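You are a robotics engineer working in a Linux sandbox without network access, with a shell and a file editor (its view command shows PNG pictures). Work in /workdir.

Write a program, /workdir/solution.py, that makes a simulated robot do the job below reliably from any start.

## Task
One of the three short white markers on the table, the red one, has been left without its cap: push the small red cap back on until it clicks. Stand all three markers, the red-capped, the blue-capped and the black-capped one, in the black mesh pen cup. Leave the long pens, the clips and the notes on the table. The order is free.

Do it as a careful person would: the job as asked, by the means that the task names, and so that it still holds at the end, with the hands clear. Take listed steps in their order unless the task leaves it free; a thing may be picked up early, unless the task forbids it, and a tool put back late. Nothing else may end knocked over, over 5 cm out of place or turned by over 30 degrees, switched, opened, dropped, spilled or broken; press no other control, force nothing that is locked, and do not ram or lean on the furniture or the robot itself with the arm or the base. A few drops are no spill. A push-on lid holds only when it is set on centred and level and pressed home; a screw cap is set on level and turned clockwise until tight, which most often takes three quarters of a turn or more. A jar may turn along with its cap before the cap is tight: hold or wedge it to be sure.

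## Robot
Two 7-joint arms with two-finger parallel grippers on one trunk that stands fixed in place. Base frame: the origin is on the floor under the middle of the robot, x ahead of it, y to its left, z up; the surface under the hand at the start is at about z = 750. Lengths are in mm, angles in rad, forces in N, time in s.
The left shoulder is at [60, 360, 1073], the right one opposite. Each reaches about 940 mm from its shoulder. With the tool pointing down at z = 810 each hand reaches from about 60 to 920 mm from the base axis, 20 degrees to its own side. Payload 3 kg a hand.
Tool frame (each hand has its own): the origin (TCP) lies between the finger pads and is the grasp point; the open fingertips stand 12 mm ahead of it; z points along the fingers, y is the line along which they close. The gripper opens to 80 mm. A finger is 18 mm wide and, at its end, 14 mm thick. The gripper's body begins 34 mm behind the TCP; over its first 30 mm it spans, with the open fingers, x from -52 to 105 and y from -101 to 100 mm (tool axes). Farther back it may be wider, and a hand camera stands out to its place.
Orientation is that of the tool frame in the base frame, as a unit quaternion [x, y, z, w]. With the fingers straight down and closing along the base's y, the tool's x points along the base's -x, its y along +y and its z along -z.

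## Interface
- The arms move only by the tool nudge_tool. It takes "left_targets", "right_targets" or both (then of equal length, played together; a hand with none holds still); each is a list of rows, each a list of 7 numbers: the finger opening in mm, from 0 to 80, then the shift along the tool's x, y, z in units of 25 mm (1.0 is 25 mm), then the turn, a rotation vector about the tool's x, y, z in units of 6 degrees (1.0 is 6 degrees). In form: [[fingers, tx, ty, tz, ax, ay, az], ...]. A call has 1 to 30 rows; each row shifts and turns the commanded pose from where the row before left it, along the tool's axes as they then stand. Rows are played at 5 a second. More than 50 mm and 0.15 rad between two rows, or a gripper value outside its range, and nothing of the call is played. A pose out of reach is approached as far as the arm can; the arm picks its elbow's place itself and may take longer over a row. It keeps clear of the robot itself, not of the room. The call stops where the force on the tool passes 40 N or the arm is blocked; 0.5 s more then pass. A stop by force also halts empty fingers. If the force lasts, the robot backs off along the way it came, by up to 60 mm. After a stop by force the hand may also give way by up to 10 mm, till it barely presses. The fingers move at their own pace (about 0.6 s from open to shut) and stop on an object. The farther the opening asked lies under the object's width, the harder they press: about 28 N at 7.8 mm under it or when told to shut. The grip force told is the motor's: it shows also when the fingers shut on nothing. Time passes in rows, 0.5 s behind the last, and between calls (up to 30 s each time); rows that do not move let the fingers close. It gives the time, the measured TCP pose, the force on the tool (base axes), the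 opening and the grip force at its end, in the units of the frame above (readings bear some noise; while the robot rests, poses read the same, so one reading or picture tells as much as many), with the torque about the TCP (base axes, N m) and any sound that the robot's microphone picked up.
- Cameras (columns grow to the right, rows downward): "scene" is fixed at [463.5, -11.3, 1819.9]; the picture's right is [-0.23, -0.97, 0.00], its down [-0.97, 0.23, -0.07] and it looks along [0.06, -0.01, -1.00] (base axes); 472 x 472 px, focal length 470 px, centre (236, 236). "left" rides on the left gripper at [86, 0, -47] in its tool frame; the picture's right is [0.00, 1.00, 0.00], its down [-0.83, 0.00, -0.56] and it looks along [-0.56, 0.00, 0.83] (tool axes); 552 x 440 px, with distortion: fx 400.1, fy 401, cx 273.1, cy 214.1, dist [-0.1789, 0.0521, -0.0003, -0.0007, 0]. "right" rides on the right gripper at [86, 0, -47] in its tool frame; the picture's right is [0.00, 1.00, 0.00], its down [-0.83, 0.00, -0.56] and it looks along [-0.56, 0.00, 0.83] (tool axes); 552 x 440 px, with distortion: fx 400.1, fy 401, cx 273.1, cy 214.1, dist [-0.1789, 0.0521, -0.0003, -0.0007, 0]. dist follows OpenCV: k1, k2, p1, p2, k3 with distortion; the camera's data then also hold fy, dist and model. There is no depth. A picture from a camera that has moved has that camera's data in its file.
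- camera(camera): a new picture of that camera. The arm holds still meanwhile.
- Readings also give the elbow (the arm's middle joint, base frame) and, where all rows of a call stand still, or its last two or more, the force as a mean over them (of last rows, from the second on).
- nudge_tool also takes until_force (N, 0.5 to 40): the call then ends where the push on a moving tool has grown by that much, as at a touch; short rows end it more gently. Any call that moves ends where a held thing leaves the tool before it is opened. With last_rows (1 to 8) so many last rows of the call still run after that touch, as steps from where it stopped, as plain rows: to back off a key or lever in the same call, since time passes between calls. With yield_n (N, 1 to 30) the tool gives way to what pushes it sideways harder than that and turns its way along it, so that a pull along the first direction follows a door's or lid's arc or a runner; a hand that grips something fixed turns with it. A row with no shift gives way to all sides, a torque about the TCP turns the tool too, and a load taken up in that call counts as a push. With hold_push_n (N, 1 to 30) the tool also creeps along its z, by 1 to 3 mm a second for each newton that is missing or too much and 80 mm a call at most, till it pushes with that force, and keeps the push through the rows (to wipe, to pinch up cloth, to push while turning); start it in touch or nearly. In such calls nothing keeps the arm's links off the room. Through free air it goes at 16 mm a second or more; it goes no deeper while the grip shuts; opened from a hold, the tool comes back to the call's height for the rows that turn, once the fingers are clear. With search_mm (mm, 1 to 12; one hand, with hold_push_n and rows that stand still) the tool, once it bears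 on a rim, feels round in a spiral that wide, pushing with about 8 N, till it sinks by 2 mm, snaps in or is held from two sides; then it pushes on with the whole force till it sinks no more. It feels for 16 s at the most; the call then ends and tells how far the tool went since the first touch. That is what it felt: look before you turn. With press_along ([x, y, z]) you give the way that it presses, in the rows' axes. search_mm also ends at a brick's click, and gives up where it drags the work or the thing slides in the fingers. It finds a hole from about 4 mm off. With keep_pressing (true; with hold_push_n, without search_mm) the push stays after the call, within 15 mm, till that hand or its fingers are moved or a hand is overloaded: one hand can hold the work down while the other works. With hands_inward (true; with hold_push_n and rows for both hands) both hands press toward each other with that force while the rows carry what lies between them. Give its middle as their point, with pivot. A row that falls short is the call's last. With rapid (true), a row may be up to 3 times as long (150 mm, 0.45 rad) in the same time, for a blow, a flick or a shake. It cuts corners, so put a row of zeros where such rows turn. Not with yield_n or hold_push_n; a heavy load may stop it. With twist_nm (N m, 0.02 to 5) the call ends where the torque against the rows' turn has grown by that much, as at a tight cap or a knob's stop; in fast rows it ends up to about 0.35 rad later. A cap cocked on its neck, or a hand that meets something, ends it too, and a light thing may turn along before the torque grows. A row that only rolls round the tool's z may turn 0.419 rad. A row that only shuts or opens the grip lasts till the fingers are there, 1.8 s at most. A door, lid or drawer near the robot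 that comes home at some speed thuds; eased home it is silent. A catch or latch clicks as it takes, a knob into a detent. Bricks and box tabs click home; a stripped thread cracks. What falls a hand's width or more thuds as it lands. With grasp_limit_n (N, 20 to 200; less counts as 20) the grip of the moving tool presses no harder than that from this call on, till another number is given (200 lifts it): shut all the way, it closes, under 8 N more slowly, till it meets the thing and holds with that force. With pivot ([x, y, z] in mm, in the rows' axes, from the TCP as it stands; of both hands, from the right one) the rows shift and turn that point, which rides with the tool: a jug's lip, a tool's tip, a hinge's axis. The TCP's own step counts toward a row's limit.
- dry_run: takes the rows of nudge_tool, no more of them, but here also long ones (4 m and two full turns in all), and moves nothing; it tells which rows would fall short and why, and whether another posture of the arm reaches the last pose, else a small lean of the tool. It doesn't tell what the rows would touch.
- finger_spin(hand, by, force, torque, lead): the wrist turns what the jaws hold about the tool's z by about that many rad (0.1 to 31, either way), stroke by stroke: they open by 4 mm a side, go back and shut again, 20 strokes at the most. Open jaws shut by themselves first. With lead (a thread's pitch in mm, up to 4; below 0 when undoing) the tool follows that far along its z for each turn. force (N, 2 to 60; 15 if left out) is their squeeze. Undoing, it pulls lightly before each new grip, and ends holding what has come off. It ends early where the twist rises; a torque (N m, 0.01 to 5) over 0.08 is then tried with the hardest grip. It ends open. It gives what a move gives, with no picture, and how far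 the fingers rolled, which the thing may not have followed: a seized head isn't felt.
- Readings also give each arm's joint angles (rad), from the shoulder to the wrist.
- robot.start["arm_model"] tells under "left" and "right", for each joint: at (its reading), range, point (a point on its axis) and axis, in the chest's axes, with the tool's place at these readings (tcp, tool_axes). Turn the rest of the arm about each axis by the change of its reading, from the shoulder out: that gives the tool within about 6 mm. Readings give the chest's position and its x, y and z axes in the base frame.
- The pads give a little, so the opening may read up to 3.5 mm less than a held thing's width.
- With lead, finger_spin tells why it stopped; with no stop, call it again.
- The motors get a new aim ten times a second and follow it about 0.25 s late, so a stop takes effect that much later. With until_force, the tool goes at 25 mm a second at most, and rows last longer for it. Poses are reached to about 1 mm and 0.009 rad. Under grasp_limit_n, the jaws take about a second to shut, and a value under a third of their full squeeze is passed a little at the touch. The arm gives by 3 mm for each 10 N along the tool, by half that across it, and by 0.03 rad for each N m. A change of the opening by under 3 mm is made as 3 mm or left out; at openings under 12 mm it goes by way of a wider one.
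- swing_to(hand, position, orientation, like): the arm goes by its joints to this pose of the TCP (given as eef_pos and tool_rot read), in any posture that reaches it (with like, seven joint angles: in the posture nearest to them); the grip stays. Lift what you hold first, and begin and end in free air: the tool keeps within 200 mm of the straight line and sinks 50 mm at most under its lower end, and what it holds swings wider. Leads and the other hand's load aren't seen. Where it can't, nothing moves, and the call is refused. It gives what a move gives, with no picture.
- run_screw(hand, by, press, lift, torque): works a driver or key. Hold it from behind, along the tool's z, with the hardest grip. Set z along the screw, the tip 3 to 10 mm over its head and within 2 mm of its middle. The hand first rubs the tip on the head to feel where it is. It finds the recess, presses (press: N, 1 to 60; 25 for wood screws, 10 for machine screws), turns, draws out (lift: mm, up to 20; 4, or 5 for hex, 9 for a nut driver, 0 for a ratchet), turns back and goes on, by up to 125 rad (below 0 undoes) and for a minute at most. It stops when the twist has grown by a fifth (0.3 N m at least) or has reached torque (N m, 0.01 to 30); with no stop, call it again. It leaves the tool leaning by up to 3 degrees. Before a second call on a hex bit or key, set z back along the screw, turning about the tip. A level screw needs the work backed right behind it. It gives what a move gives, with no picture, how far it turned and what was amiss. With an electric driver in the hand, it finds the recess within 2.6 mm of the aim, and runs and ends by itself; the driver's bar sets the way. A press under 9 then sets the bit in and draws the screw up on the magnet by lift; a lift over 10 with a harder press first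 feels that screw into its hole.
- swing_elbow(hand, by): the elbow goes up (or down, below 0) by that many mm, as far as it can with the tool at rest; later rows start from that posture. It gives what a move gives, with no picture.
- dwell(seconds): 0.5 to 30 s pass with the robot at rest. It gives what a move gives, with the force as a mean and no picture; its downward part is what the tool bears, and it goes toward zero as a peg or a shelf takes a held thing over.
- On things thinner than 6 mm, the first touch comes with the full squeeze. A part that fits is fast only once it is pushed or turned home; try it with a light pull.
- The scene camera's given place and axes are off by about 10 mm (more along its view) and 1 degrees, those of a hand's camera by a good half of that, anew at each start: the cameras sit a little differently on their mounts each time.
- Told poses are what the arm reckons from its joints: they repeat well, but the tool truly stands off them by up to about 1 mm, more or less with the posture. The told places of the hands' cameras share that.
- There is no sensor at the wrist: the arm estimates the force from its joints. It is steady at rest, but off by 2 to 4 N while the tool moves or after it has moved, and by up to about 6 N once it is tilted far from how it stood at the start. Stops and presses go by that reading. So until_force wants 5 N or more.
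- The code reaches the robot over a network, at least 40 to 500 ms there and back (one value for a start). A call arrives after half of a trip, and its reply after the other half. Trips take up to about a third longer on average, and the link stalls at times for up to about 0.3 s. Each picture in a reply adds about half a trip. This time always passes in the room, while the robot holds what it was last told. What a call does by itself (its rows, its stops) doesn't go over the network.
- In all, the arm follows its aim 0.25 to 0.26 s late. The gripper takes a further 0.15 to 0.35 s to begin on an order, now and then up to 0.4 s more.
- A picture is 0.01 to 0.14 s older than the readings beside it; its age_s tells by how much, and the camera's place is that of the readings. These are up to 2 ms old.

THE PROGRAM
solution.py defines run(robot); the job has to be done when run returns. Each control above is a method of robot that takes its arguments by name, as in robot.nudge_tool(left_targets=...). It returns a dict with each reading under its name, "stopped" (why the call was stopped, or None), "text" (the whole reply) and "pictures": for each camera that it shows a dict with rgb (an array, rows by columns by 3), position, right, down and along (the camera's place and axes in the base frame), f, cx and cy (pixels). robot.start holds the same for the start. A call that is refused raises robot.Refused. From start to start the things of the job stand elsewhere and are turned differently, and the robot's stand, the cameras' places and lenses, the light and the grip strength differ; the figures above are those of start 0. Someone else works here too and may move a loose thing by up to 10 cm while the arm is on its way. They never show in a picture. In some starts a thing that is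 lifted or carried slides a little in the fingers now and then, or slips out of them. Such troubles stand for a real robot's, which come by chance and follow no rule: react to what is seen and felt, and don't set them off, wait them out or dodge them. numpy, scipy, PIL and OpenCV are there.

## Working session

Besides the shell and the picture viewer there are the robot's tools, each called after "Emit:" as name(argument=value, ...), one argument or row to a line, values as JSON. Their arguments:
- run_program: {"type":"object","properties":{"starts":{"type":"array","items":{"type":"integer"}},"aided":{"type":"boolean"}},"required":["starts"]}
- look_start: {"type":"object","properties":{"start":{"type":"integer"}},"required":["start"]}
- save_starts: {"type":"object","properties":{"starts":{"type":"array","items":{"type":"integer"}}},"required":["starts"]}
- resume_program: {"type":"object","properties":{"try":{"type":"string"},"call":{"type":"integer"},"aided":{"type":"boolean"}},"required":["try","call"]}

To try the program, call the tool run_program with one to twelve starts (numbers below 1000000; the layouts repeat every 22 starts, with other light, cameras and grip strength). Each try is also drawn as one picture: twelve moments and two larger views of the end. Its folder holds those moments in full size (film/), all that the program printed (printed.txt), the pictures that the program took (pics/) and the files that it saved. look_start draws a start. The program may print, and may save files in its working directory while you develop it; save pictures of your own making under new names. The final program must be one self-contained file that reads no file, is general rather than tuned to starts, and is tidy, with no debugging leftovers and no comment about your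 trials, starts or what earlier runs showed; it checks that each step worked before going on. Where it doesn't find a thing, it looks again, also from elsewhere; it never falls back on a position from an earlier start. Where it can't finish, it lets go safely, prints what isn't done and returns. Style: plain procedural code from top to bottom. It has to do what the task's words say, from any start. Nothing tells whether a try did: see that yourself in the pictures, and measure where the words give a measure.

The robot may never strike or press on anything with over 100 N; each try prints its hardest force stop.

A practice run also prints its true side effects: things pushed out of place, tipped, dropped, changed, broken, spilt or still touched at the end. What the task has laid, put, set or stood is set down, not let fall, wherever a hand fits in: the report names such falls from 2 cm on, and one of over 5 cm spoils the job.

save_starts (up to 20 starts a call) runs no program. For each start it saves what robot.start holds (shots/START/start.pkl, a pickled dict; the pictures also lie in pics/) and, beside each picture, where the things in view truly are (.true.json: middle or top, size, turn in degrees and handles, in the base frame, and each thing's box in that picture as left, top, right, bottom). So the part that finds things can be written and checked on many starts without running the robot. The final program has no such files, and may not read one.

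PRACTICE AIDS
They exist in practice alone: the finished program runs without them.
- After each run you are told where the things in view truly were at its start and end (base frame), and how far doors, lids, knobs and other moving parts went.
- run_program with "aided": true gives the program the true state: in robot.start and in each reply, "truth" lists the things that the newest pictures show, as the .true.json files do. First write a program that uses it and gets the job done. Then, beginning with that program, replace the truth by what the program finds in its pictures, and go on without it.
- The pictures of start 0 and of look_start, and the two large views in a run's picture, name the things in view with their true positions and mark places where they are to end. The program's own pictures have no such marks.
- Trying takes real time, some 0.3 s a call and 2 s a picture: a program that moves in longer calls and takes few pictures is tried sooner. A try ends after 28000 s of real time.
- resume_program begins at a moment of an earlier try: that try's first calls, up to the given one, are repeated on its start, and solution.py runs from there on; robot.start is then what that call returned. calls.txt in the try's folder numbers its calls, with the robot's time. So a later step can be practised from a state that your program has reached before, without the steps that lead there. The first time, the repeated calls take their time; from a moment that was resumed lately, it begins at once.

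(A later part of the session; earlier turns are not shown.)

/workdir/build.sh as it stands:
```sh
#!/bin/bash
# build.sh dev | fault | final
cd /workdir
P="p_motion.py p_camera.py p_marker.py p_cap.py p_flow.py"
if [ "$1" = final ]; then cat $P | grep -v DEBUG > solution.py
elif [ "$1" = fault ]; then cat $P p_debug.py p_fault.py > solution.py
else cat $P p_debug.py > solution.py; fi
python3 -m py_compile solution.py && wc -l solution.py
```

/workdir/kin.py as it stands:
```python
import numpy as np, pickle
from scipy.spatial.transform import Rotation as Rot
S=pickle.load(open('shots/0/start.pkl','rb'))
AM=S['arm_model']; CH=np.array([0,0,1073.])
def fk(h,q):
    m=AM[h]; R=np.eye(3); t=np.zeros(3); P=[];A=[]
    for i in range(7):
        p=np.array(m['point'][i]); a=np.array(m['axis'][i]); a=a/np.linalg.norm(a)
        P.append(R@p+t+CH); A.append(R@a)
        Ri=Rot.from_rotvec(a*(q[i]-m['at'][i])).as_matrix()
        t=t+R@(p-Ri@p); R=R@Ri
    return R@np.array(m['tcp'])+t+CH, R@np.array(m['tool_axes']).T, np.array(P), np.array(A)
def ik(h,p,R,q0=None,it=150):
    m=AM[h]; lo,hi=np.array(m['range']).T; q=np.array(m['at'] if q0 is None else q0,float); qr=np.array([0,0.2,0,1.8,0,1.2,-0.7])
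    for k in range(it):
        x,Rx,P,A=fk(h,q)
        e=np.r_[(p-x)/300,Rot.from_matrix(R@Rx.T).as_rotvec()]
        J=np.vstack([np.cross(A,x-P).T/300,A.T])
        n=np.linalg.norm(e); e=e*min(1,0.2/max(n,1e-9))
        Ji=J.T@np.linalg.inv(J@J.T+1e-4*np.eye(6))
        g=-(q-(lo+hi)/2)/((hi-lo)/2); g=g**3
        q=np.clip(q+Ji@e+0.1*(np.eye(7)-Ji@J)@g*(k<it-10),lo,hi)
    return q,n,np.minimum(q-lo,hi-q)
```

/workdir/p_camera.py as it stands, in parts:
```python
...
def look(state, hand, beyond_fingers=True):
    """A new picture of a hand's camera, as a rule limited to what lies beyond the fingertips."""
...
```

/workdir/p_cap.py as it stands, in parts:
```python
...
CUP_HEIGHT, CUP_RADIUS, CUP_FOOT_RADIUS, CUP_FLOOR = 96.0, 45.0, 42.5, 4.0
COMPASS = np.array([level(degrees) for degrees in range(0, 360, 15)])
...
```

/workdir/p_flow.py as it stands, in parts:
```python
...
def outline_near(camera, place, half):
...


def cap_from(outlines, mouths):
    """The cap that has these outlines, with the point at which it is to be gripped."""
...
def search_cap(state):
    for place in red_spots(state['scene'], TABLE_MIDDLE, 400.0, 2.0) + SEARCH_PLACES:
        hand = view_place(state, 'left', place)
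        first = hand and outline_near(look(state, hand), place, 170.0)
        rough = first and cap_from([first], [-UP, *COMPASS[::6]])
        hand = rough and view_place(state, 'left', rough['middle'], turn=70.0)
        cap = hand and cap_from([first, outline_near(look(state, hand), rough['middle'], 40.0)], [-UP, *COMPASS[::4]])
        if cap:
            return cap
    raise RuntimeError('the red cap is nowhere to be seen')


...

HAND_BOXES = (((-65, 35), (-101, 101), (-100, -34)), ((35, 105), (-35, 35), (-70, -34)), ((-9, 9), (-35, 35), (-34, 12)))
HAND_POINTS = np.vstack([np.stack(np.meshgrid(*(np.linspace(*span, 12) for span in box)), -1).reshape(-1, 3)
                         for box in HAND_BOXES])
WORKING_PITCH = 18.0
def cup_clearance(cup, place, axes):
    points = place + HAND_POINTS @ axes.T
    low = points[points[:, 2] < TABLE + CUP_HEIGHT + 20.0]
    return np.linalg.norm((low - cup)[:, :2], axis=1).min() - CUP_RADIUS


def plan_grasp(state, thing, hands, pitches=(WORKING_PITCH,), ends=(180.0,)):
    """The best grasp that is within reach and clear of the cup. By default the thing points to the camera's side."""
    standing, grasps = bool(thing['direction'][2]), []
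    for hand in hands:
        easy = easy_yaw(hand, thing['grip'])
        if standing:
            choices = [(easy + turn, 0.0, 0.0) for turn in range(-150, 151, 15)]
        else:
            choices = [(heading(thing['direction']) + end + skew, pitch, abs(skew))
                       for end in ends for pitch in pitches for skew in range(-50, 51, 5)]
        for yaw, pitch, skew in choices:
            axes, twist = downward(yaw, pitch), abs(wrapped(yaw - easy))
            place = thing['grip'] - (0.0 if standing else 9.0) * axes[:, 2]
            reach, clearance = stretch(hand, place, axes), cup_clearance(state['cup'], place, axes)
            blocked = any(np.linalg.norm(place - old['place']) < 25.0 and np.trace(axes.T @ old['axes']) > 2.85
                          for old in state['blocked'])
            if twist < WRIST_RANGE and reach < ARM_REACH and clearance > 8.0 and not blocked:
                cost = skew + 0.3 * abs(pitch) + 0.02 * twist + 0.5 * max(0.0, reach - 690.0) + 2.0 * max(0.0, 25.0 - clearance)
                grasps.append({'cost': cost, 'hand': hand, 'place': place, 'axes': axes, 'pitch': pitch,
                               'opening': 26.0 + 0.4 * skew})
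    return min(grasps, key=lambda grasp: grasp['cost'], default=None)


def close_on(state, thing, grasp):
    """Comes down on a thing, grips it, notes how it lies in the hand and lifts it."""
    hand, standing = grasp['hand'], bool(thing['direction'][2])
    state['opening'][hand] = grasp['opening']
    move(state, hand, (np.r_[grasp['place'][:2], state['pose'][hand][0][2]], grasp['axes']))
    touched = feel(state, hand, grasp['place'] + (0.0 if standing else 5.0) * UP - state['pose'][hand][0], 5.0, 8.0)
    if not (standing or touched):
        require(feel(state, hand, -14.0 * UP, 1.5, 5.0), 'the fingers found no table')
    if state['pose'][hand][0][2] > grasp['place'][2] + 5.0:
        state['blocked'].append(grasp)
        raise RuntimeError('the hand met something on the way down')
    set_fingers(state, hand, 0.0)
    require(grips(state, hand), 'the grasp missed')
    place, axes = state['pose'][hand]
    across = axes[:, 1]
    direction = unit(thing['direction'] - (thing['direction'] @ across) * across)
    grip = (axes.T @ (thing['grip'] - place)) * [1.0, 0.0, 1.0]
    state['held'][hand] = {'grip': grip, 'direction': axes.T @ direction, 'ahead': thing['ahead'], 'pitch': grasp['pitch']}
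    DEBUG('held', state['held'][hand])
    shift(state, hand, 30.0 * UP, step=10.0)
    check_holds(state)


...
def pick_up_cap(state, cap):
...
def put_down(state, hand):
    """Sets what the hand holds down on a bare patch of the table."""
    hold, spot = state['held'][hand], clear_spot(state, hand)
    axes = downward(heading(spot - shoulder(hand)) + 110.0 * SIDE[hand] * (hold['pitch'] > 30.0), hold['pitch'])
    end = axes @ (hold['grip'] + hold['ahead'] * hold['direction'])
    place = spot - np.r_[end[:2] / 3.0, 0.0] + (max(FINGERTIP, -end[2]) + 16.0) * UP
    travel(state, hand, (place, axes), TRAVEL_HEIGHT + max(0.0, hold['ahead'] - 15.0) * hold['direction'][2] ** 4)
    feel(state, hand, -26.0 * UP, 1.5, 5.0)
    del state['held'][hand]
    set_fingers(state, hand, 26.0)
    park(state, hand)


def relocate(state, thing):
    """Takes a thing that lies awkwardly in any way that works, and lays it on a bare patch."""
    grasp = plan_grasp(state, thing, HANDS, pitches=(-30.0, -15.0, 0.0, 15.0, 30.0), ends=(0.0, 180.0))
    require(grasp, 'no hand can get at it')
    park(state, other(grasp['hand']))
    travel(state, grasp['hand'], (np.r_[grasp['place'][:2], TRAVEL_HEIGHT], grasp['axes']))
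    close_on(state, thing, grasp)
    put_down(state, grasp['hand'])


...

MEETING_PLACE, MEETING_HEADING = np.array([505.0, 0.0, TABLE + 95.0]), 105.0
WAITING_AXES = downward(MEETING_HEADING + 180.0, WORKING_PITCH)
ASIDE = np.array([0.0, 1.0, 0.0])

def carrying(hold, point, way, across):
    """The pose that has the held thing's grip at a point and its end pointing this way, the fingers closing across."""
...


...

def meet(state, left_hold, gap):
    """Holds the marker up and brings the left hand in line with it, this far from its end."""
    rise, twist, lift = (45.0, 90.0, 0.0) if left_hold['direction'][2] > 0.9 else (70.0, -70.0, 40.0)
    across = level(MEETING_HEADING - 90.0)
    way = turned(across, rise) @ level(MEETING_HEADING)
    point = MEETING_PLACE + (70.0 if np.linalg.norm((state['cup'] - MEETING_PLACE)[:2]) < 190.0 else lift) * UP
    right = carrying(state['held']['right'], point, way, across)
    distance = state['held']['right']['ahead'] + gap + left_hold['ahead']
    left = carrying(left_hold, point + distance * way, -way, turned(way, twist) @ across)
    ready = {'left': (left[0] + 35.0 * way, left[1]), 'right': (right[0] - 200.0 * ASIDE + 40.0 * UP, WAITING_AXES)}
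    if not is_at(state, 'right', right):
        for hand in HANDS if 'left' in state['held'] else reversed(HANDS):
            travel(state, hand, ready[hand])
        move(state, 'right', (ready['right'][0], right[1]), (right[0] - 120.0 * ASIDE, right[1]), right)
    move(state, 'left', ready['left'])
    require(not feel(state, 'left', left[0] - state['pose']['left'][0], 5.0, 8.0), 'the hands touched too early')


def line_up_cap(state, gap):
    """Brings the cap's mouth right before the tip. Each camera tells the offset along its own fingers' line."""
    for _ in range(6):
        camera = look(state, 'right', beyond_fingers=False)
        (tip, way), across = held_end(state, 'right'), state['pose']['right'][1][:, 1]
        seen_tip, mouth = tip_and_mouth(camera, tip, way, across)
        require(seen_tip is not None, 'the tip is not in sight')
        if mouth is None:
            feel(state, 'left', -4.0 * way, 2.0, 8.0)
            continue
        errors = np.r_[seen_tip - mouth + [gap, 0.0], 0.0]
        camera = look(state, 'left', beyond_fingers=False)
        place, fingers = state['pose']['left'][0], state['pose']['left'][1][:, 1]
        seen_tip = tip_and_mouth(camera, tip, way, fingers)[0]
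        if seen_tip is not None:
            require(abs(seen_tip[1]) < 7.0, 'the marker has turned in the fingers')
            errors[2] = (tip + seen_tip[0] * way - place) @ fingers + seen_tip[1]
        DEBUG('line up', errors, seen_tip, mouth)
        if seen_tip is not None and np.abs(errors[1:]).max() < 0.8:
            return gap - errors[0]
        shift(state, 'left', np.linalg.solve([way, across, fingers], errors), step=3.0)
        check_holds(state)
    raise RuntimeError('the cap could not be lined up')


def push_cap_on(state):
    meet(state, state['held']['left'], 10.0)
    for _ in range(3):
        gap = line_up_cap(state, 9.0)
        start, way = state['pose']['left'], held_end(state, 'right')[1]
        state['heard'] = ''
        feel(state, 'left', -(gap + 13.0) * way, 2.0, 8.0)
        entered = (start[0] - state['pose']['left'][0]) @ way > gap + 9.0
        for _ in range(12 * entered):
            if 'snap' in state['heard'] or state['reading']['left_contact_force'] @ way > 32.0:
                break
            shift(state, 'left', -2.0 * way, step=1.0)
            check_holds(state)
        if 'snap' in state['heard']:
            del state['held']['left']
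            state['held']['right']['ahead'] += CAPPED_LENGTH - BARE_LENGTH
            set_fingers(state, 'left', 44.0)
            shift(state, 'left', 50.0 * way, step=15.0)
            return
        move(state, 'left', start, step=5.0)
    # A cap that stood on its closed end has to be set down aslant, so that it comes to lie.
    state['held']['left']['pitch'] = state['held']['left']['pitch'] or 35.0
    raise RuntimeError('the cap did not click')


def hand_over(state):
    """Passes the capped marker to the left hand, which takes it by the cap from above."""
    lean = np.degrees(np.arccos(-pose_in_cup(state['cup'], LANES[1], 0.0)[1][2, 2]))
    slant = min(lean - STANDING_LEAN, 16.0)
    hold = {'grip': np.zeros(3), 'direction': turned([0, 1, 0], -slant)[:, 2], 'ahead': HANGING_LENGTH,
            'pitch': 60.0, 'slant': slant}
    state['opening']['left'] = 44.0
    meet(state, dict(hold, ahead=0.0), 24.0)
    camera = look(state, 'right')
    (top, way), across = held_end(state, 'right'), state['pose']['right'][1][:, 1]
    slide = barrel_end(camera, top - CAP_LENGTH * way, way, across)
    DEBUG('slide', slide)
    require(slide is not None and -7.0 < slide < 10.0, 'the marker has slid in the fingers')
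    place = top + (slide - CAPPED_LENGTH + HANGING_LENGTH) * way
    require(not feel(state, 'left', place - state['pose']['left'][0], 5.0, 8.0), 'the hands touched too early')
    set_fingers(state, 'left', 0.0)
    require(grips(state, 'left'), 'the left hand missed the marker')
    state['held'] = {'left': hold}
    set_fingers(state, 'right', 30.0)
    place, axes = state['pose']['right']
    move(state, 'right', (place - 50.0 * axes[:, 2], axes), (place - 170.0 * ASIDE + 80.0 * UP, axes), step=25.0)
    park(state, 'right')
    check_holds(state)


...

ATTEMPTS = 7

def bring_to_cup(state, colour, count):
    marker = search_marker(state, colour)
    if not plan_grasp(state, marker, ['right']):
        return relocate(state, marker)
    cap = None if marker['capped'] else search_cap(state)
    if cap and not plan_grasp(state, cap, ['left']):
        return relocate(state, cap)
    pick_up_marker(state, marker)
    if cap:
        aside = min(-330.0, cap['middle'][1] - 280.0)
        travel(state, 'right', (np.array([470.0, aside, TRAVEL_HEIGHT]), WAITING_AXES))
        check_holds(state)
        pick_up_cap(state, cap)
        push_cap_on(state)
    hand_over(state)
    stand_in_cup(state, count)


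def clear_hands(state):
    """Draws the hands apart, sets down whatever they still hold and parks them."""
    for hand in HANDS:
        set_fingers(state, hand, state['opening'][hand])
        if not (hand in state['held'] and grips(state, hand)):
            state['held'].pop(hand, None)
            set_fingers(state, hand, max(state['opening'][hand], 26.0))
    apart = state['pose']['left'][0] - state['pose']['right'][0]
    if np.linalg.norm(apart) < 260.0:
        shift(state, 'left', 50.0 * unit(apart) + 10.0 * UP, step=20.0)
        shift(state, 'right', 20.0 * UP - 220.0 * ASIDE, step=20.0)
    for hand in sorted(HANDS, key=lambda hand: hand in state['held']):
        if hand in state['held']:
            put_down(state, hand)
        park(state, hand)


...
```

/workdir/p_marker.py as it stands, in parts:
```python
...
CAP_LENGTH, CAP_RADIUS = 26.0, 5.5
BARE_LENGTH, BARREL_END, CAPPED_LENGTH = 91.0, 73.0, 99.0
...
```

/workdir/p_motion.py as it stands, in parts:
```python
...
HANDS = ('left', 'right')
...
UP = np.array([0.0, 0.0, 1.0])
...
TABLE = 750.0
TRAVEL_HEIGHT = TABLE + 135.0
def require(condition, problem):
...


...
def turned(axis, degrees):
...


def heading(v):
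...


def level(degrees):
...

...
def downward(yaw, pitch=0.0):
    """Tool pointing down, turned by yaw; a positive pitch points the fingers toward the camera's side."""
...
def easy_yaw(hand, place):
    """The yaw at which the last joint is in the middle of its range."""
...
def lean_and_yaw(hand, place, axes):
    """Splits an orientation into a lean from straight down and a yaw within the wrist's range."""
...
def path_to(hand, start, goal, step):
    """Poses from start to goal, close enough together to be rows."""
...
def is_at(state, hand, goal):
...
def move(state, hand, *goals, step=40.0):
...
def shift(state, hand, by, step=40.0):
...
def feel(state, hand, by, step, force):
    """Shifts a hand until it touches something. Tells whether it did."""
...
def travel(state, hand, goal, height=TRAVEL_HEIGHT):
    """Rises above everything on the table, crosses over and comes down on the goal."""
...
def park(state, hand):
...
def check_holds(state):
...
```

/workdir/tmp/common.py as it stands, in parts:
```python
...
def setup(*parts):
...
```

View /workdir/tmp/m.png

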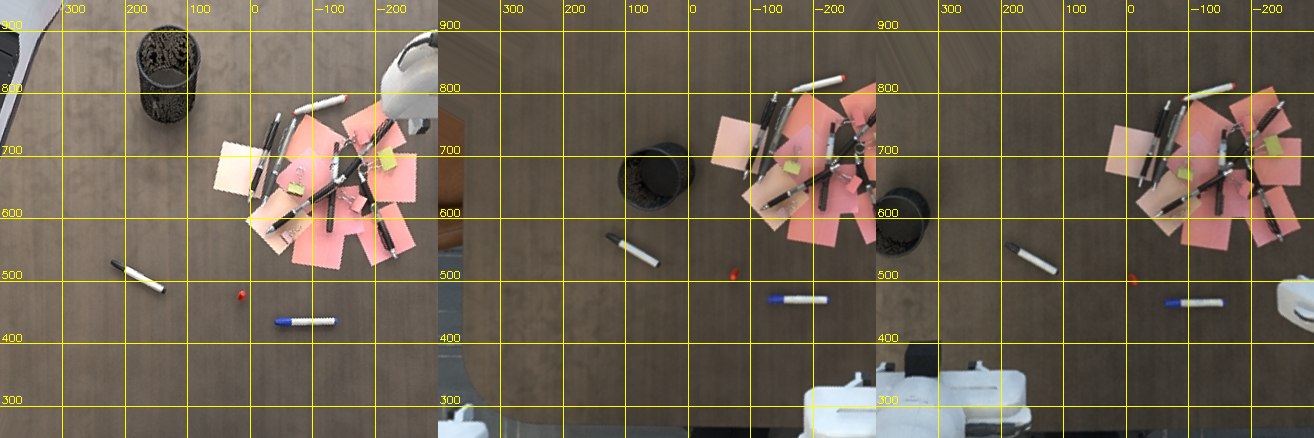

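```bash
cd /workdir && cp p_flow.py tmp/p_flow_v1.py && python3 - <<'E'
s=open('p_flow.py').read()
def rep(a,b,n=1):
    global s
    assert s.count(a)==n,(a,s.count(a))
    s=s.replace(a,b)

rep("""        rough = first and cap_from([first], [-UP, *COMPASS[::6]])""","""        rough = first and cap_from([first], [-UP, UP, *COMPASS[::6]])""")
rep("""        cap = hand and cap_from([first, outline_near(look(state, hand), rough['middle'], 40.0)], [-UP, *COMPASS[::4]])
""","""        second = hand and outline_near(look(state, hand), rough['middle'], 40.0)
        cap = cap_from([first, second], [-UP, UP, *COMPASS[::4]])
""")
rep("""HAND_BOXES = (((-65, 35), (-101, 101), (-100, -34)), ((35, 105), (-35, 35), (-70, -34)), ((-9, 9), (-35, 35), (-34, 12)))
""","""HAND_BOXES = (((-65, 35), (-101, 101), (-100, -34)),  # body
              ((35, 105), (-35, 35), (-70, -34)),  # camera
              ((-9, 9), (-35, 35), (-34, 12)),  # fingers
              ((-50, 50), (-50, 50), (-260, -100)))  # wrist
""")
rep("""    return np.linalg.norm((low - cup)[:, :2], axis=1).min() - CUP_RADIUS
""","""    return np.linalg.norm((low - cup)[:, :2], axis=1).min(initial=np.inf) - CUP_RADIUS


def carry(state, hand, goal):
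    \"\"\"Takes the held thing to the goal. The cap, which bounces far, goes slowly and low if the cup allows it.\"\"\"
    start, hold = state['pose'][hand], state['held'][hand]
    beneath = (np.r_[goal[0][:2], start[0][2]], downward(lean_and_yaw(hand, *goal)[1]))
    clearance = min(cup_clearance(state['cup'], *pose) for pose in path_to(hand, start, beneath, 20.0))
    if hold['ahead'] < CAP_LENGTH and clearance > 8.0:
        move(state, hand, beneath, goal, step=20.0)
    else:
        travel(state, hand, goal, TRAVEL_HEIGHT + max(0.0, hold['ahead'] - 15.0) * hold['direction'][2] ** 4)
    check_holds(state)
""")
rep("""for skew in range(-50, 51, 5)]""","""for skew in range(-60, 61, 5)]""")
rep("""                grasps.append({'cost': cost, 'hand': hand, 'place': place, 'axes': axes, 'pitch': pitch,
                               'opening': 26.0 + 0.4 * skew})""","""                opening = 16.0 + (10.0 + 18.0 * np.sin(np.radians(skew))) / np.cos(np.radians(skew))
                grasps.append({'cost': cost, 'hand': hand, 'place': place, 'axes': axes, 'pitch': pitch, 'opening': opening})""")
rep("""    state['held'][hand] = {'grip': grip, 'direction': axes.T @ direction, 'ahead': thing['ahead'], 'pitch': grasp['pitch']}
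""","""    # The pitch is that for setting the thing down again; a standing cap then comes to lie.
    state['held'][hand] = {'grip': grip, 'direction': axes.T @ direction, 'ahead': thing['ahead'],
                           'pitch': 35.0 if standing else grasp['pitch']}
""")
rep("""    shift(state, hand, 30.0 * UP, step=10.0)
    check_holds(state)""","""    shift(state, hand, 32.0 * UP, step=10.0)
    check_holds(state)""")
rep("""    travel(state, hand, (place, axes), TRAVEL_HEIGHT + max(0.0, hold['ahead'] - 15.0) * hold['direction'][2] ** 4)
""","""    carry(state, hand, (place, axes))
""")
rep("""    grasp = plan_grasp(state, thing, HANDS, pitches=(-30.0, -15.0, 0.0, 15.0, 30.0), ends=(0.0, 180.0))
    require(grasp, 'no hand can get at it')
""","""    for along in (0.0, 20.0, -17.0, 42.0, 56.0) if thing['ahead'] > CAP_LENGTH else (0.0,):
        part = dict(thing, grip=thing['grip'] + along * thing['direction'], ahead=thing['ahead'] - along)
        grasp = plan_grasp(state, part, HANDS, pitches=(-20.0, 0.0, 15.0, 30.0), ends=(0.0, 180.0))
        if grasp:
            break
    require(grasp, 'no hand can get at it')
""")
rep("""    close_on(state, thing, grasp)
    put_down(""","""    close_on(state, part, grasp)
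    put_down(""")
a=s.index("MEETING_PLACE, MEETING_HEADING ="); b=s.index("ASIDE = np")
s=s[:a]+"""MEETING_PLACE = np.array([465.0, 70.0, 0.0])
# How the marker points (heading, rise), how the right hand is rolled about it and the left one against the right.
END_ON = {'heading': 105.0, 'rise': 35.0, 'roll': 0.0, 'twist': 90.0}
CROSSWISE = {'heading': -10.0, 'rise': 40.0, 'roll': 17.0, 'twist': 70.0}
"""+s[b:]
a=s.index("def meet(state"); b=s.index("def line_up_cap")
s=s[:a]+'''def meeting_poses(state, stance, left_hold):
    """Both hands' poses with their things joined, as low as the table allows and clear of the cup."""
    sideways = level(stance['heading'] - 90.0)
    way = turned(sideways, stance['rise']) @ level(stance['heading'])
    across = turned(way, stance['roll']) @ sideways
    right_hold = state['held']['right']
    poses = [carrying(left_hold, (left_hold['ahead'] - 18.0) * way, -way, turned(way, stance['twist']) @ across),
             carrying(right_hold, -right_hold['ahead'] * way, way, across)]
    lowest = min((place + HAND_POINTS @ axes.T)[:, 2].min() for place, axes in poses)
    from_cup = level(heading(MEETING_PLACE - state['cup']))
    for away in np.arange(0.0, 130.0, 10.0):
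        point = MEETING_PLACE + away * from_cup + (TABLE + 15.0 - lowest) * UP
        if min(cup_clearance(state['cup'], point + place + back * way, axes)
               for (place, axes), back in zip(poses, (45.0, 0.0))) > 25.0:
            break
    return way, *((point + place, axes) for place, axes in poses)


def wait_aside(state, stance, y):
    carry(state, 'right', (np.array([470.0, y, TRAVEL_HEIGHT]), downward(stance['heading'] + 180.0, WORKING_PITCH)))


def meet(state, stance, left_hold, gap):
    """Holds the marker out and brings the left hand in line with it, this far from its end."""
    way, left, right = meeting_poses(state, stance, left_hold)
    ready = (left[0] + (gap + 33.0) * way, left[1])
    if 'left' in state['held']:
        carry(state, 'left', ready)
    if not is_at(state, 'right', right):
        if 'left' not in state['held']:
            park(state, 'left')
        wait_aside(state, stance, -200.0)
        move(state, 'right', (state['pose']['right'][0], right[1]), (right[0] - 110.0 * ASIDE + 35.0 * UP, right[1]), right)
    travel(state, 'left', ready)
    require(not feel(state, 'left', -15.0 * way, 5.0, 8.0), 'the hands touched too early')


'''+s[b:]
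rep("""def push_cap_on(state):
    meet(state, state['held']['left'], 10.0)""","""def push_cap_on(state, stance):
    meet(state, stance, state['held']['left'], 10.0)""")
rep("""            shift(state, 'left', 50.0 * way, step=15.0)
""","""            shift(state, 'left', -55.0 * state['pose']['left'][1][:, 2], step=15.0)
""")
rep("""    # A cap that stood on its closed end has to be set down aslant, so that it comes to lie.
    state['held']['left']['pitch'] = state['held']['left']['pitch'] or 35.0
""","")
rep("""    meet(state, dict(hold, ahead=0.0), 24.0)""","""    meet(state, END_ON, dict(hold, ahead=CAPPED_LENGTH - BARE_LENGTH), 16.0)""")
rep("""    if cap and not plan_grasp(state, cap, ['left']):""","""    if cap and (cap['mouth'][2] > 0.0 or not plan_grasp(state, cap, ['left'])):""")
rep("""        aside = min(-330.0, cap['middle'][1] - 280.0)
        travel(state, 'right', (np.array([470.0, aside, TRAVEL_HEIGHT]), WAITING_AXES))
        check_holds(state)
        pick_up_cap(state, cap)
        push_cap_on(state)""","""        stance = END_ON if cap['mouth'][2] else CROSSWISE
        wait_aside(state, stance, min(-330.0, cap['middle'][1] - 280.0))
        pick_up_cap(state, cap)
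        push_cap_on(state, stance)""")
rep("ATTEMPTS = 7","ATTEMPTS = 12")
rep("""        shift(state, 'right', 20.0 * UP - 220.0 * ASIDE, step=20.0)""","""        shift(state, 'right', 80.0 * UP - 220.0 * ASIDE, step=20.0)""")
open('p_flow.py','w').write(s)
E
cat dev.py | head -30
```

```text
import pickle,glob,time,json
G={}
def load(*parts):
    src=''.join(open(f'/workdir/{p}.py').read() for p in parts)
    G['DEBUG']=lambda *a: print('   dbg',*a)
    exec(src,G); return G
def shots(run):
    import cv2
    S=pickle.load(open(sorted(glob.glob(f'/workdir/runs/{run}*/shots.pkl'),key=len)[0],'rb'))
    for s in S: s['pic']['rgb']=cv2.imdecode(s['pic']['rgb'],1)
    return S
```

```bash
cd /workdir && python3 - <<'E'
s=open('p_flow.py').read()
def rep(a,b,n=1):
    global s
    assert s.count(a)==n,(a,s.count(a))
    s=s.replace(a,b)
rep("""MEETING_PLACE = np.array([465.0, 70.0, 0.0])
""","""MEETING_PLACE, CLOSEST_GRIPS = np.array([470.0, 55.0, 0.0]), 60.0
""")
rep('''"""Both hands' poses with their things joined, as low as the table allows and clear of the cup."""''','''"""The marker's direction and both hands' poses at their closest: as low as the table allows, clear of the cup."""''')
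rep("""    right_hold = state['held']['right']
    poses = [carrying(left_hold, (left_hold['ahead'] - 18.0) * way, -way, turned(way, stance['twist']) @ across),
             carrying(right_hold, -right_hold['ahead'] * way, way, across)]
""","""    poses = [carrying(left_hold, np.zeros(3), -way, turned(way, stance['twist']) @ across),
             carrying(state['held']['right'], -CLOSEST_GRIPS * way, way, across)]
""")
rep('''def meet(state, stance, left_hold, gap):
    """Holds the marker out and brings the left hand in line with it, this far from its end."""''','''def meet(state, stance, left_hold, distance):
    """Holds the marker out and brings the left hand in line with it, its grip this far from the marker's end."""''')
rep("""    ready = (left[0] + (gap + 33.0) * way, left[1])""","""    ready = (left[0] + (state['held']['right']['ahead'] + distance - CLOSEST_GRIPS + 15.0) * way, left[1])""")
rep("""meet(state, stance, state['held']['left'], 10.0)""","""meet(state, stance, state['held']['left'], state['held']['left']['ahead'] + 10.0)""")
rep("""dict(hold, ahead=CAPPED_LENGTH - BARE_LENGTH), 16.0)""","""hold, 24.0)""")
open('p_flow.py','w').write(s)
E
cat > tmp/t_meet.py <<'E'
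import sys; sys.path.insert(0,'tmp')
from common import *
import kin
G=setup('p_marker','p_cap','p_flow'); globals().update(G)
d=np.array([np.cos(np.radians(18)),0,np.sin(np.radians(18))])
hr={'grip':np.array([0,0,8.]),'direction':d,'ahead':62.}; hl=dict(hr,ahead=15.)
hs={'grip':np.zeros(3),'direction':np.array([0,0,1.]),'ahead':21.}
ho={'grip':np.zeros(3),'direction':turned([0,1,0],-16)[:,2],'ahead':95.}
for cup in ((752,140),(617,338),(649,291),(675,159),(672,29),(704,47),(600,150)):
    for name,st,h in (('end',END_ON,hs),('over',END_ON,ho),('cross',CROSSWISE,hl)):
        state={'cup':np.array([*cup,750.]),'held':{'right':hr}}
        way,L,R=meeting_poses(state,st,h)
        ready=(L[0]+(62+h['ahead']*(name!='over')+10+14*(name=='over')-45)*way,L[1])
        z0=750+32+(21 if name=='end' else 13.5)
        ben=(np.r_[ready[0][:2],z0],downward(lean_and_yaw('left',*ready)[1]))
        P=path_to('left',ben,ready,10)
        print(cup,name,'L',L[0].round(),'R',R[0].round(),'ready',ready[0].round(),'low L/R',[round((p+HAND_POINTS@A.T)[:,2].min()-750) for p,A in (L,R)],'path low',round(min((p+HAND_POINTS@A.T)[:,2].min()-750 for p,A in P)),'cup',round(min(cup_clearance(state['cup'],*p) for p in P+[ben])),round(cup_clearance(state['cup'],*R)),'tw',round(lean_and_yaw('left',*L)[1]-easy_yaw('left',L[0])),round(lean_and_yaw('right',*R)[1]-easy_yaw('right',R[0])), 'wait', [round(lean_and_yaw('right',np.array([470,y,885.]),downward(st['heading']+180,18))[1]-easy_yaw('right',np.array([470,y,885.]))) for y in (-200,-330,-400)])
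E
python3 tmp/t_meet.py
```

```text
(752, 140) end L [470.  55. 828.] R [484.   1. 799.] ready [460.  93. 856.] low L/R [15, 17] path low 43 cup 184 161 tw 97 -160 wait [-141, -124, -114]
(752, 140) over L [470.  55. 839.] R [484.   1. 810.] ready [461.  87. 863.] low L/R [15, 28] path low 38 cup 181 161 tw 88 -160 wait [-141, -124, -114]
(752, 140) cross L [473.  62. 861.] R [418.  62. 825.] ready [505.  57. 888.] low L/R [17, 15] path low 38 cup 65 278 tw 16 79 wait [104, 121, 131]
(617, 338) end L [470.  55. 828.] R [484.   1. 799.] ready [460.  93. 856.] low L/R [15, 17] path low 43 cup 115 273 tw 97 -160 wait [-141, -124, -114]
(617, 338) over L [470.  55. 839.] R [484.   1. 810.] ready [461.  87. 863.] low L/R [15, 28] path low 38 cup 100 273 tw 88 -160 wait [-141, -124, -114]
(617, 338) cross L [455.  27. 861.] R [399.  26. 825.] ready [487.  21. 888.] low L/R [17, 15] path low 38 cup 30 286 tw 20 80 wait [104, 121, 131]
(649, 291) end L [470.  55. 828.] R [484.   1. 799.] ready [460.  93. 856.] low L/R [15, 17] path low 43 cup 124 232 tw 97 -160 wait [-141, -124, -114]
(649, 291) over L [470.  55. 839.] R [484.   1. 810.] ready [461.  87. 863.] low L/R [15, 28] path low 38 cup 99 232 tw 88 -160 wait [-141, -124, -114]
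(649, 291) cross L [437.  14. 861.] R [382.  14. 825.] ready [469.   9. 888.] low L/R [17, 15] path low 38 cup 32 306 tw 23 79 wait [104, 121, 131]
(675, 159) end L [470.  55. 828.] R [484.   1. 799.] ready [460.  93. 856.] low L/R [15, 17] path low 43 cup 115 120 tw 97 -160 wait [-141, -124, -114]
(675, 159) over L [470.  55. 839.] R [484.   1. 810.] ready [461.  87. 863.] low L/R [15, 28] path low 38 cup 105 120 tw 88 -160 wait [-141, -124, -114]
(675, 159) cross L [456.  53. 861.] R [400.  53. 825.] ready [487.  47. 888.] low L/R [17, 15] path low 38 cup 29 225 tw 18 78 wait [104, 121, 131]
(672, 29) end L [470.  55. 828.] R [484.   1. 799.] ready [460.  93. 856.] low L/R [15, 17] path low 43 cup 79 42 tw 97 -160 wait [-141, -124, -114]
(672, 29) over L [470.  55. 839.] R [484.   1. 810.] ready [461.  87. 863.] low L/R [15, 28] path low 38 cup 91 42 tw 88 -160 wait [-141, -124, -114]
(672, 29) cross L [444.  66. 861.] R [388.  66. 825.] ready [475.  60. 888.] low L/R [17, 15] path low 38 cup 31 223 tw 17 76 wait [104, 121, 131]
(704, 47) end L [470.  55. 828.] R [484.   1. 799.] ready [460.  93. 856.] low L/R [15, 17] path low 43 cup 114 78 tw 97 -160 wait [-141, -124, -114]
(704, 47) over L [470.  55. 839.] R [484.   1. 810.] ready [461.  87. 863.] low L/R [15, 28] path low 38 cup 124 78 tw 88 -160 wait [-141, -124, -114]
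(704, 47) cross L [463.  62. 861.] R [408.  62. 825.] ready [495.  57. 888.] low L/R [17, 15] path low 38 cup 33 236 tw 16 78 wait [104, 121, 131]
(600, 150) end L [470.  55. 828.] R [484.   1. 799.] ready [460.  93. 856.] low L/R [15, 17] path low 43 cup 40 84 tw 97 -160 wait [-141, -124, -114]
(600, 150) over L [470.  55. 839.] R [484.   1. 810.] ready [461.  87. 863.] low L/R [15, 28] path low 38 cup 30 84 tw 88 -160 wait [-141, -124, -114]
(600, 150) cross L [401.   9. 861.] R [345.   9. 825.] ready [432.   3. 888.] low L/R [17, 15] path low 38 cup 29 218 tw 26 76 wait [104, 121, 131]
```

```bash
cd /workdir && python3 - <<'E'
s=open('p_flow.py').read()
a="""HAND_BOXES = (((-65, 35), (-101, 101), (-100, -34)),  # body
"""
assert a in s
s=s.replace(a,"""HAND_BOXES = (((-52, 35), (-101, 101), (-64, -34)), ((-65, 35), (-101, 101), (-100, -64)),  # body
""")
open('p_flow.py','w').write(s)
E
cat > tmp/t_meet2.py <<'E'
import sys; sys.path.insert(0,'tmp')
from common import *
import kin
G=setup('p_marker','p_cap','p_flow'); globals().update(G)
d=np.array([np.cos(np.radians(18)),0,np.sin(np.radians(18))])
hr={'grip':np.array([0,0,8.]),'direction':d,'ahead':62.}; hl=dict(hr,ahead=15.)
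for hd in (-10,-20,-30):
  for rise,roll in ((40,17),(35,22),(30,27),(25,32),(20,37)):
    st={'heading':hd,'rise':rise,'roll':roll,'twist':70.}; out=[]
    for cup in ((752,140),(649,291),(672,29)):
        state={'cup':np.array([*cup,750.]),'held':{'right':hr}}
        way,L,R=meeting_poses(state,st,hl)
        w=(np.array([470,-200,885.]),downward(hd+180,18)); q=None; mm=9
        G_=[(np.array([400,-430,1000.]),downward(0)),w,(w[0],R[1]),(R[0]-110*ASIDE+35*UP,R[1]),R]
        for i,(a,b) in enumerate(zip(G_,G_[1:])):
            for p,A in path_to('right',a,b,40):
                q,n,m=kin.ik('right',p,A,q,it=12)
                if i: mm=min(mm,m.min())
        out.append(f"cap {(L[0]+27*way).round()} m {mm:.2f} q5,6,7 {q[4:].round(1)}")
    print(hd,rise,roll,[round((p+HAND_POINTS@A.T)[:,2].min()-750) for p,A in (L,R)],*out)
E
python3 tmp/t_meet2.py
```

```text
-10 40 17 [15, 24] cap [494.  59. 876.] m 0.10 q5,6,7 [-2.1  0.9 -0.2] cap [458.  11. 876.] m 0.10 q5,6,7 [-2.1  0.9 -0.1] cap [464.  62. 876.] m 0.10 q5,6,7 [-2.   0.9 -0.2]
-10 35 22 [15, 25] cap [495.  58. 875.] m 0.00 q5,6,7 [-2.2  0.8 -0.1] cap [483.  42. 875.] m 0.00 q5,6,7 [-2.2  0.8 -0. ] cap [475.  61. 875.] m 0.00 q5,6,7 [-2.1  0.8 -0.1]
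-10 30 27 [15, 24] cap [496.  58. 872.] m 0.00 q5,6,7 [-2.3  0.7  0. ] cap [496.  58. 872.] m 0.00 q5,6,7 [-2.3  0.7  0. ] cap [486.  59. 872.] m 0.00 q5,6,7 [-2.3  0.7  0. ]
-10 25 32 [15, 22] cap [497.  58. 867.] m 0.00 q5,6,7 [-2.5  0.8 -0.1] cap [497.  58. 867.] m 0.00 q5,6,7 [-2.5  0.8 -0.1] cap [497.  58. 867.] m 0.00 q5,6,7 [-2.5  0.8 -0.1]
-10 20 37 [15, 18] cap [498.  57. 861.] m 0.00 q5,6,7 [-2.6  1.  -0.4] cap [498.  57. 861.] m 0.00 q5,6,7 [-2.6  1.  -0.4] cap [498.  57. 861.] m 0.00 q5,6,7 [-2.6  1.  -0.4]
-20 40 17 [15, 24] cap [494.  54. 876.] m 0.29 q5,6,7 [-1.8  1.  -0.2] cap [458.   7. 876.] m 0.27 q5,6,7 [-1.9  1.  -0.1] cap [444.  61. 876.] m 0.29 q5,6,7 [-1.8  1.1 -0.2]
-20 35 22 [15, 25] cap [495.  54. 875.] m 0.22 q5,6,7 [-1.9  0.9 -0.1] cap [471.  22. 875.] m 0.22 q5,6,7 [-2.   0.9 -0.1] cap [455.  59. 875.] m 0.22 q5,6,7 [-1.9  0.9 -0.1]
-20 30 27 [15, 24] cap [496.  54. 872.] m 0.02 q5,6,7 [-2.1  0.8 -0. ] cap [496.  54. 872.] m 0.02 q5,6,7 [-2.1  0.8 -0. ] cap [456.  59. 872.] m 0.02 q5,6,7 [-2.   0.8 -0. ]
-20 25 32 [15, 22] cap [497.  53. 867.] m 0.00 q5,6,7 [-2.2  0.7  0.1] cap [497.  53. 867.] m 0.00 q5,6,7 [-2.2  0.7  0.1] cap [467.  57. 867.] m 0.00 q5,6,7 [-2.2  0.7  0.1]
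-20 20 37 [15, 18] cap [498.  53. 861.] m 0.00 q5,6,7 [-2.4  0.8  0.1] cap [498.  53. 861.] m 0.00 q5,6,7 [-2.4  0.8  0.1] cap [478.  55. 861.] m 0.00 q5,6,7 [-2.3  0.8  0.1]
-30 40 17 [15, 24] cap [494.  50. 876.] m 0.31 q5,6,7 [-1.6  1.1 -0.3] cap [488.  42. 876.] m 0.31 q5,6,7 [-1.6  1.1 -0.3] cap [434.  58. 876.] m 0.31 q5,6,7 [-1.6  1.2 -0.2]
-30 35 22 [15, 25] cap [495.  50. 875.] m 0.31 q5,6,7 [-1.7  1.  -0.2] cap [489.  42. 875.] m 0.31 q5,6,7 [-1.7  1.  -0.2] cap [435.  57. 875.] m 0.31 q5,6,7 [-1.6  1.1 -0.1]
-30 30 27 [15, 24] cap [495.  49. 872.] m 0.32 q5,6,7 [-1.8  0.9 -0.1] cap [495.  49. 872.] m 0.32 q5,6,7 [-1.8  0.9 -0.1] cap [436.  57. 872.] m 0.31 q5,6,7 [-1.7  0.9 -0. ]
-30 25 32 [15, 22] cap [496.  48. 867.] m 0.12 q5,6,7 [-2.   0.8  0.1] cap [496.  48. 867.] m 0.12 q5,6,7 [-2.   0.8  0.1] cap [447.  55. 867.] m 0.12 q5,6,7 [-1.9  0.8  0.1]
-30 20 37 [15, 18] cap [497.  48. 861.] m 0.00 q5,6,7 [-2.1  0.7  0.2] cap [497.  48. 861.] m 0.00 q5,6,7 [-2.1  0.7  0.2] cap [447.  54. 861.] m 0.00 q5,6,7 [-2.   0.8  0.2]
```

```bash
cd /workdir && sed -i "s/^CROSSWISE = .*/CROSSWISE = {'heading': -25.0, 'rise': 33.0, 'roll': 24.0, 'twist': 70.0}/; s/np.array(\[470.0, 55.0, 0.0\]), 60.0/np.array([470.0, 70.0, 0.0]), 60.0/" p_flow.py && cat > p_fault.py <<'E'

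# ---- practice only: red first, and lay a standing cap down once, to exercise the crosswise stance
_bring = bring_to_cup; _laid = []
def bring_to_cup(state, colour, count):
    if colour == 'red' and not _laid:
        _laid.append(1)
        return relocate(state, search_cap(state))
    return _bring(state, colour, count)
E
./build.sh fault
```

```text
1129 solution.py
```

Emit:
run_program(
  starts=[88,102],
  aided=true,
)

```text
start 88: the program ran to its end; ended at 501 s after 208 calls; force stops 0; side effects: none; picture: runs/016_start88/film.png
truly, at the start (base frame, mm): red marker middle [809.0, -156.0, 755.0], turned 15.0 degrees; pen cup middle [752.0, 140.0, 799.0], turned -77.0 degrees; blue marker middle [469.0, -135.0, 755.0], turned 0.0 degrees; black marker middle [543.0, 129.0, 755.0], turned -30.0 degrees; black pen button middle [571.0, -272.0, 756.0], slid to -0.0 (shut 0.0, open 7.0); gel pen middle [638.0, -242.0, 755.0], turned 113.0 degrees; black pen button middle [681.0, -189.0, 768.0], slid to -0.0 (shut 0.0, open 7.0); memo note middle [607.0, -257.0, 750.0], its own corners [[588.0, -307.0, 750.0], [657.0, -276.0, 750.0], [627.0, -207.0, 750.0], [557.0, -237.0, 750.0]], 100% lying open; medium pink clip jaw middle [654.0, -215.0, 756.0], turned to -0.0 degrees (shut 0.0, open 36.0); marker cap middle [563.0, 163.0, 755.0], turned -30.0 degrees; pen cap middle [629.0, -170.0, 756.0], turned 84.0 degrees; medium binder clip middle [653.0, -216.0, 753.0], turned 58.0 degrees; upper medium pink clip handle middle [666.0, -196.0, 754.0], turned to -0.0 degrees (shut 0.0, open 163.0); memo note middle [643.0, -183.0, 751.0], its own corners [[678.0, -142.0, 751.0], [603.0, -148.0, 751.0], [608.0, -223.0, 756.0],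 [684.0, -218.0, 750.0]], 100% lying open; lower medium pink clip handle middle [666.0, -196.0, 752.0], turned to -0.0 degrees (shut 0.0, open 163.0); memo note middle [596.0, -155.0, 750.0], its own corners [[628.0, -198.0, 750.0], [639.0, -123.0, 750.0], [564.0, -111.0, 750.0], [552.0, -186.0, 750.0]], 100% lying open
truly, at the end (base frame, mm): red marker middle [734.0, 134.0, 798.0], turned 134.0 degrees; pen cup middle [752.0, 140.0, 799.0], turned -78.0 degrees; blue marker middle [741.0, 156.0, 798.0], turned 136.0 degrees; black marker middle [732.0, 146.0, 799.0], turned -179.0 degrees; black pen button middle [571.0, -272.0, 756.0], slid to -0.0 (shut 0.0, open 7.0); memo note middle [607.0, -257.0, 750.0], its own corners [[588.0, -307.0, 750.0], [657.0, -276.0, 750.0], [627.0, -207.0, 750.0], [557.0, -237.0, 750.0]], 100% lying open; gel pen middle [638.0, -242.0, 755.0], turned 113.0 degrees; storage box middle [728.0, -439.0, 798.0], turned -87.0 degrees; storage box lid middle [737.0, -584.0, 827.0], turned to 182.3 degrees (shut 0.0, open 182.0); medium pink clip jaw middle [654.0, -215.0, 756.0], turned to -0.0 degrees (shut 0.0, open 36.0); medium binder clip middle [653.0, -216.0, 753.0], turned 58.0 degrees; memo note middle [696.0, -270.0, 750.0], its own corners [[735.0, -234.0, 750.0], [659.0, -231.0, 750.0], [657.0, -307.0, 750.0], [733.0, -310.0, 750.0]], 100% lying open; memo note middle [596.0, -155.0, 750.0], its own corners [[628.0, -198.0, 750.0], [639.0, -123.0, 750.0], [564.0, -111.0, 750.0], [552.0, -186.0, 750.0]], 100% lying open; pen cap middle [630.0, -169.0, 756.0], turned 84.0 degrees; memo note middle [643.0, -183.0, 751.0], its own corners [[678.0, -142.0, 751.0], [603.0, -148.0, 751.0], [609.0, -223.0, 756.0], [684.0, -218.0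, 750.0]], 100% lying open; upper medium pink clip handle middle [666.0, -196.0, 754.0], turned to -0.0 degrees (shut 0.0, open 163.0)
truly, parts that move: black pen button slides from 0 (shut) to 7 (open) mm: -0 at the start, -0 to -0 on the way, -0 at the end; medium pink clip jaw turns from 0 (shut) to 36 (open) degrees: -0 at the start, -0 to -0 on the way, -0 at the end; upper medium pink clip handle turns from 0 (shut) to 163 (open) degrees: -0 at the start, -0 to -0 on the way, -0 at the end; lower medium pink clip handle turns from 0 (shut) to 163 (open) degrees: -0 at the start, -0 to -0 on the way, -0 at the end; storage box lid turns from 0 (shut) to 182 (open) degrees: 182.3 at the start, 182.3 to 182.3 on the way, 182.3 at the end; black pen refill slides from 0 (shut) to 7 (open) mm: -0 at the start, -0 to -0 on the way, -0 at the end; clear pen refill slides from 0 (shut) to 7 (open) mm: -0 at the start, -0 to -0 on the way, -0 at the end; clear pen button slides from 0 (shut) to 7 (open) mm: -0 at the start, -0 to -0 on the way, -0 at the end
Starting over: stopped in row 19 (left hand): the held thing left the tool; the commanded pose is now the measured one
All three markers are in the cup.

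start 102: the program ran to its end; ended at 393 s after 184 calls; force stops 0; side effects: none; picture: runs/016_start102/film.png
truly, at the start (base frame, mm): red marker middle [809.0, -206.0, 755.0], turned 15.0 degrees; pen cup middle [672.0, 29.0, 799.0], turned -167.0 degrees; blue marker middle [469.0, -185.0, 755.0], turned 0.0 degrees; black marker middle [543.0, 79.0, 755.0], turned -30.0 degrees; marker cap middle [470.0, -145.0, 755.0], turned 0.0 degrees; black pen button middle [571.0, -322.0, 756.0], slid to -0.0 (shut 0.0, open 7.0); memo note middle [596.0, -205.0, 750.0], its own corners [[628.0, -248.0, 750.0], [639.0, -173.0, 750.0], [564.0, -161.0, 750.0], [553.0, -236.0, 750.0]], 100% lying open; pen cap middle [630.0, -218.0, 756.0], turned 84.0 degrees; marker cap middle [510.0, -81.0, 763.0], turned -90.0 degrees; memo note middle [607.0, -307.0, 750.0], its own corners [[588.0, -357.0, 750.0], [657.0, -326.0, 750.0], [627.0, -257.0, 750.0], [557.0, -287.0, 750.0]], 100% lying open; small pink clip jaw middle [604.0, -154.0, 755.0], turned to -0.0 degrees (shut 0.0, open 36.0); upper small pink clip handle middle [615.0, -167.0, 754.0], turned to -0.0 degrees (shut 0.0, open 165.0); gel pen middle [638.0, -292.0, 755.0], turned 113.0 degrees; small binder clip middle [604.0, -154.0, 753.0], turned -50.0 degrees; lower small pink clip handle middle [615.0, -167.0, 752.0], turned to -0.0 degrees (shut 0.0, open 165.0); gel pen middle [643.0, -177.0, 761.0], turned -151.0 degrees
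truly, at the end (base frame, mm): red marker middle [654.0, 26.0, 797.0], turned 125.0 degrees; pen cup middle [672.0, 29.0, 799.0], turned -167.0 degrees; blue marker middle [665.0, 45.0, 798.0], turned 128.0 degrees; black marker middle [655.0, 37.0, 798.0], turned 177.0 degrees; black pen button middle [571.0, -322.0, 756.0], slid to -0.0 (shut 0.0, open 7.0); memo note middle [607.0, -307.0, 750.0], its own corners [[588.0, -357.0, 750.0], [657.0, -326.0, 750.0], [627.0, -257.0, 750.0], [557.0, -287.0, 750.0]], 100% lying open; gel pen middle [638.0, -292.0, 755.0], turned 113.0 degrees; medium pink clip jaw middle [654.0, -265.0, 756.0], turned to -0.0 degrees (shut 0.0, open 36.0); memo note middle [596.0, -205.0, 750.0], its own corners [[628.0, -248.0, 750.0], [639.0, -173.0, 750.0], [564.0, -161.0, 750.0], [553.0, -236.0, 750.0]], 100% lying open; medium binder clip middle [653.0, -266.0, 753.0], turned 58.0 degrees; pen cap middle [630.0, -218.0, 756.0], turned 84.0 degrees; storage box middle [728.0, -489.0, 798.0], turned -87.0 degrees; memo note middle [643.0, -232.0, 751.0], its own corners [[679.0, -192.0, 751.0], [603.0, -197.0, 751.0], [608.0, -272.0, 756.0], [683.0, -268.0, 750.0]], 100% lying open; memo note middle [696.0, -320.0, 750.0], its own corners [[735.0, -284.0, 750.0], [659.0, -281.0, 750.0], [657.0, -357.0, 750.0], [733.0, -360.0, 750.0]], 100% lying open; upper medium pink clip handle middle [666.0, -246.0, 754.0], turned to -0.0 degrees (shut 0.0, open 163.0); lower medium pink clip handle middle [666.0, -246.0, 752.0], turned to -0.0 degrees (shut 0.0, open 163.0)
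truly, parts that move: black pen button slides from 0 (shut) to 7 (open) mm: -0 at the start, -0 to -0 on the way, -0 at the end; small pink clip jaw turns from 0 (shut) to 36 (open) degrees: -0 at the start, -0 to -0 on the way, -0 at the end; upper small pink clip handle turns from 0 (shut) to 165 (open) degrees: -0 at the start, -0 to -0 on the way, -0 at the end; lower small pink clip handle turns from 0 (shut) to 165 (open) degrees: -0 at the start, -0 to -0 on the way, -0 at the end; medium pink clip jaw turns from 0 (shut) to 36 (open) degrees: -0 at the start, -0 to -0 on the way, -0 at the end; upper medium pink clip handle turns from 0 (shut) to 163 (open) degrees: -0 at the start, -0 to -0 on the way, -0 at the end; black pen refill slides from 0 (shut) to 7 (open) mm: -0 at the start, -0 to -0 on the way, -0 at the end; clear pen refill slides from 0 (shut) to 7 (open) mm: -0 at the start, -0 to -0 on the way, -0 at the end
Starting over: stopped in row 13 (left hand): the held thing left the tool; the commanded pose is now the measured one
All three markers are in the cup.
```

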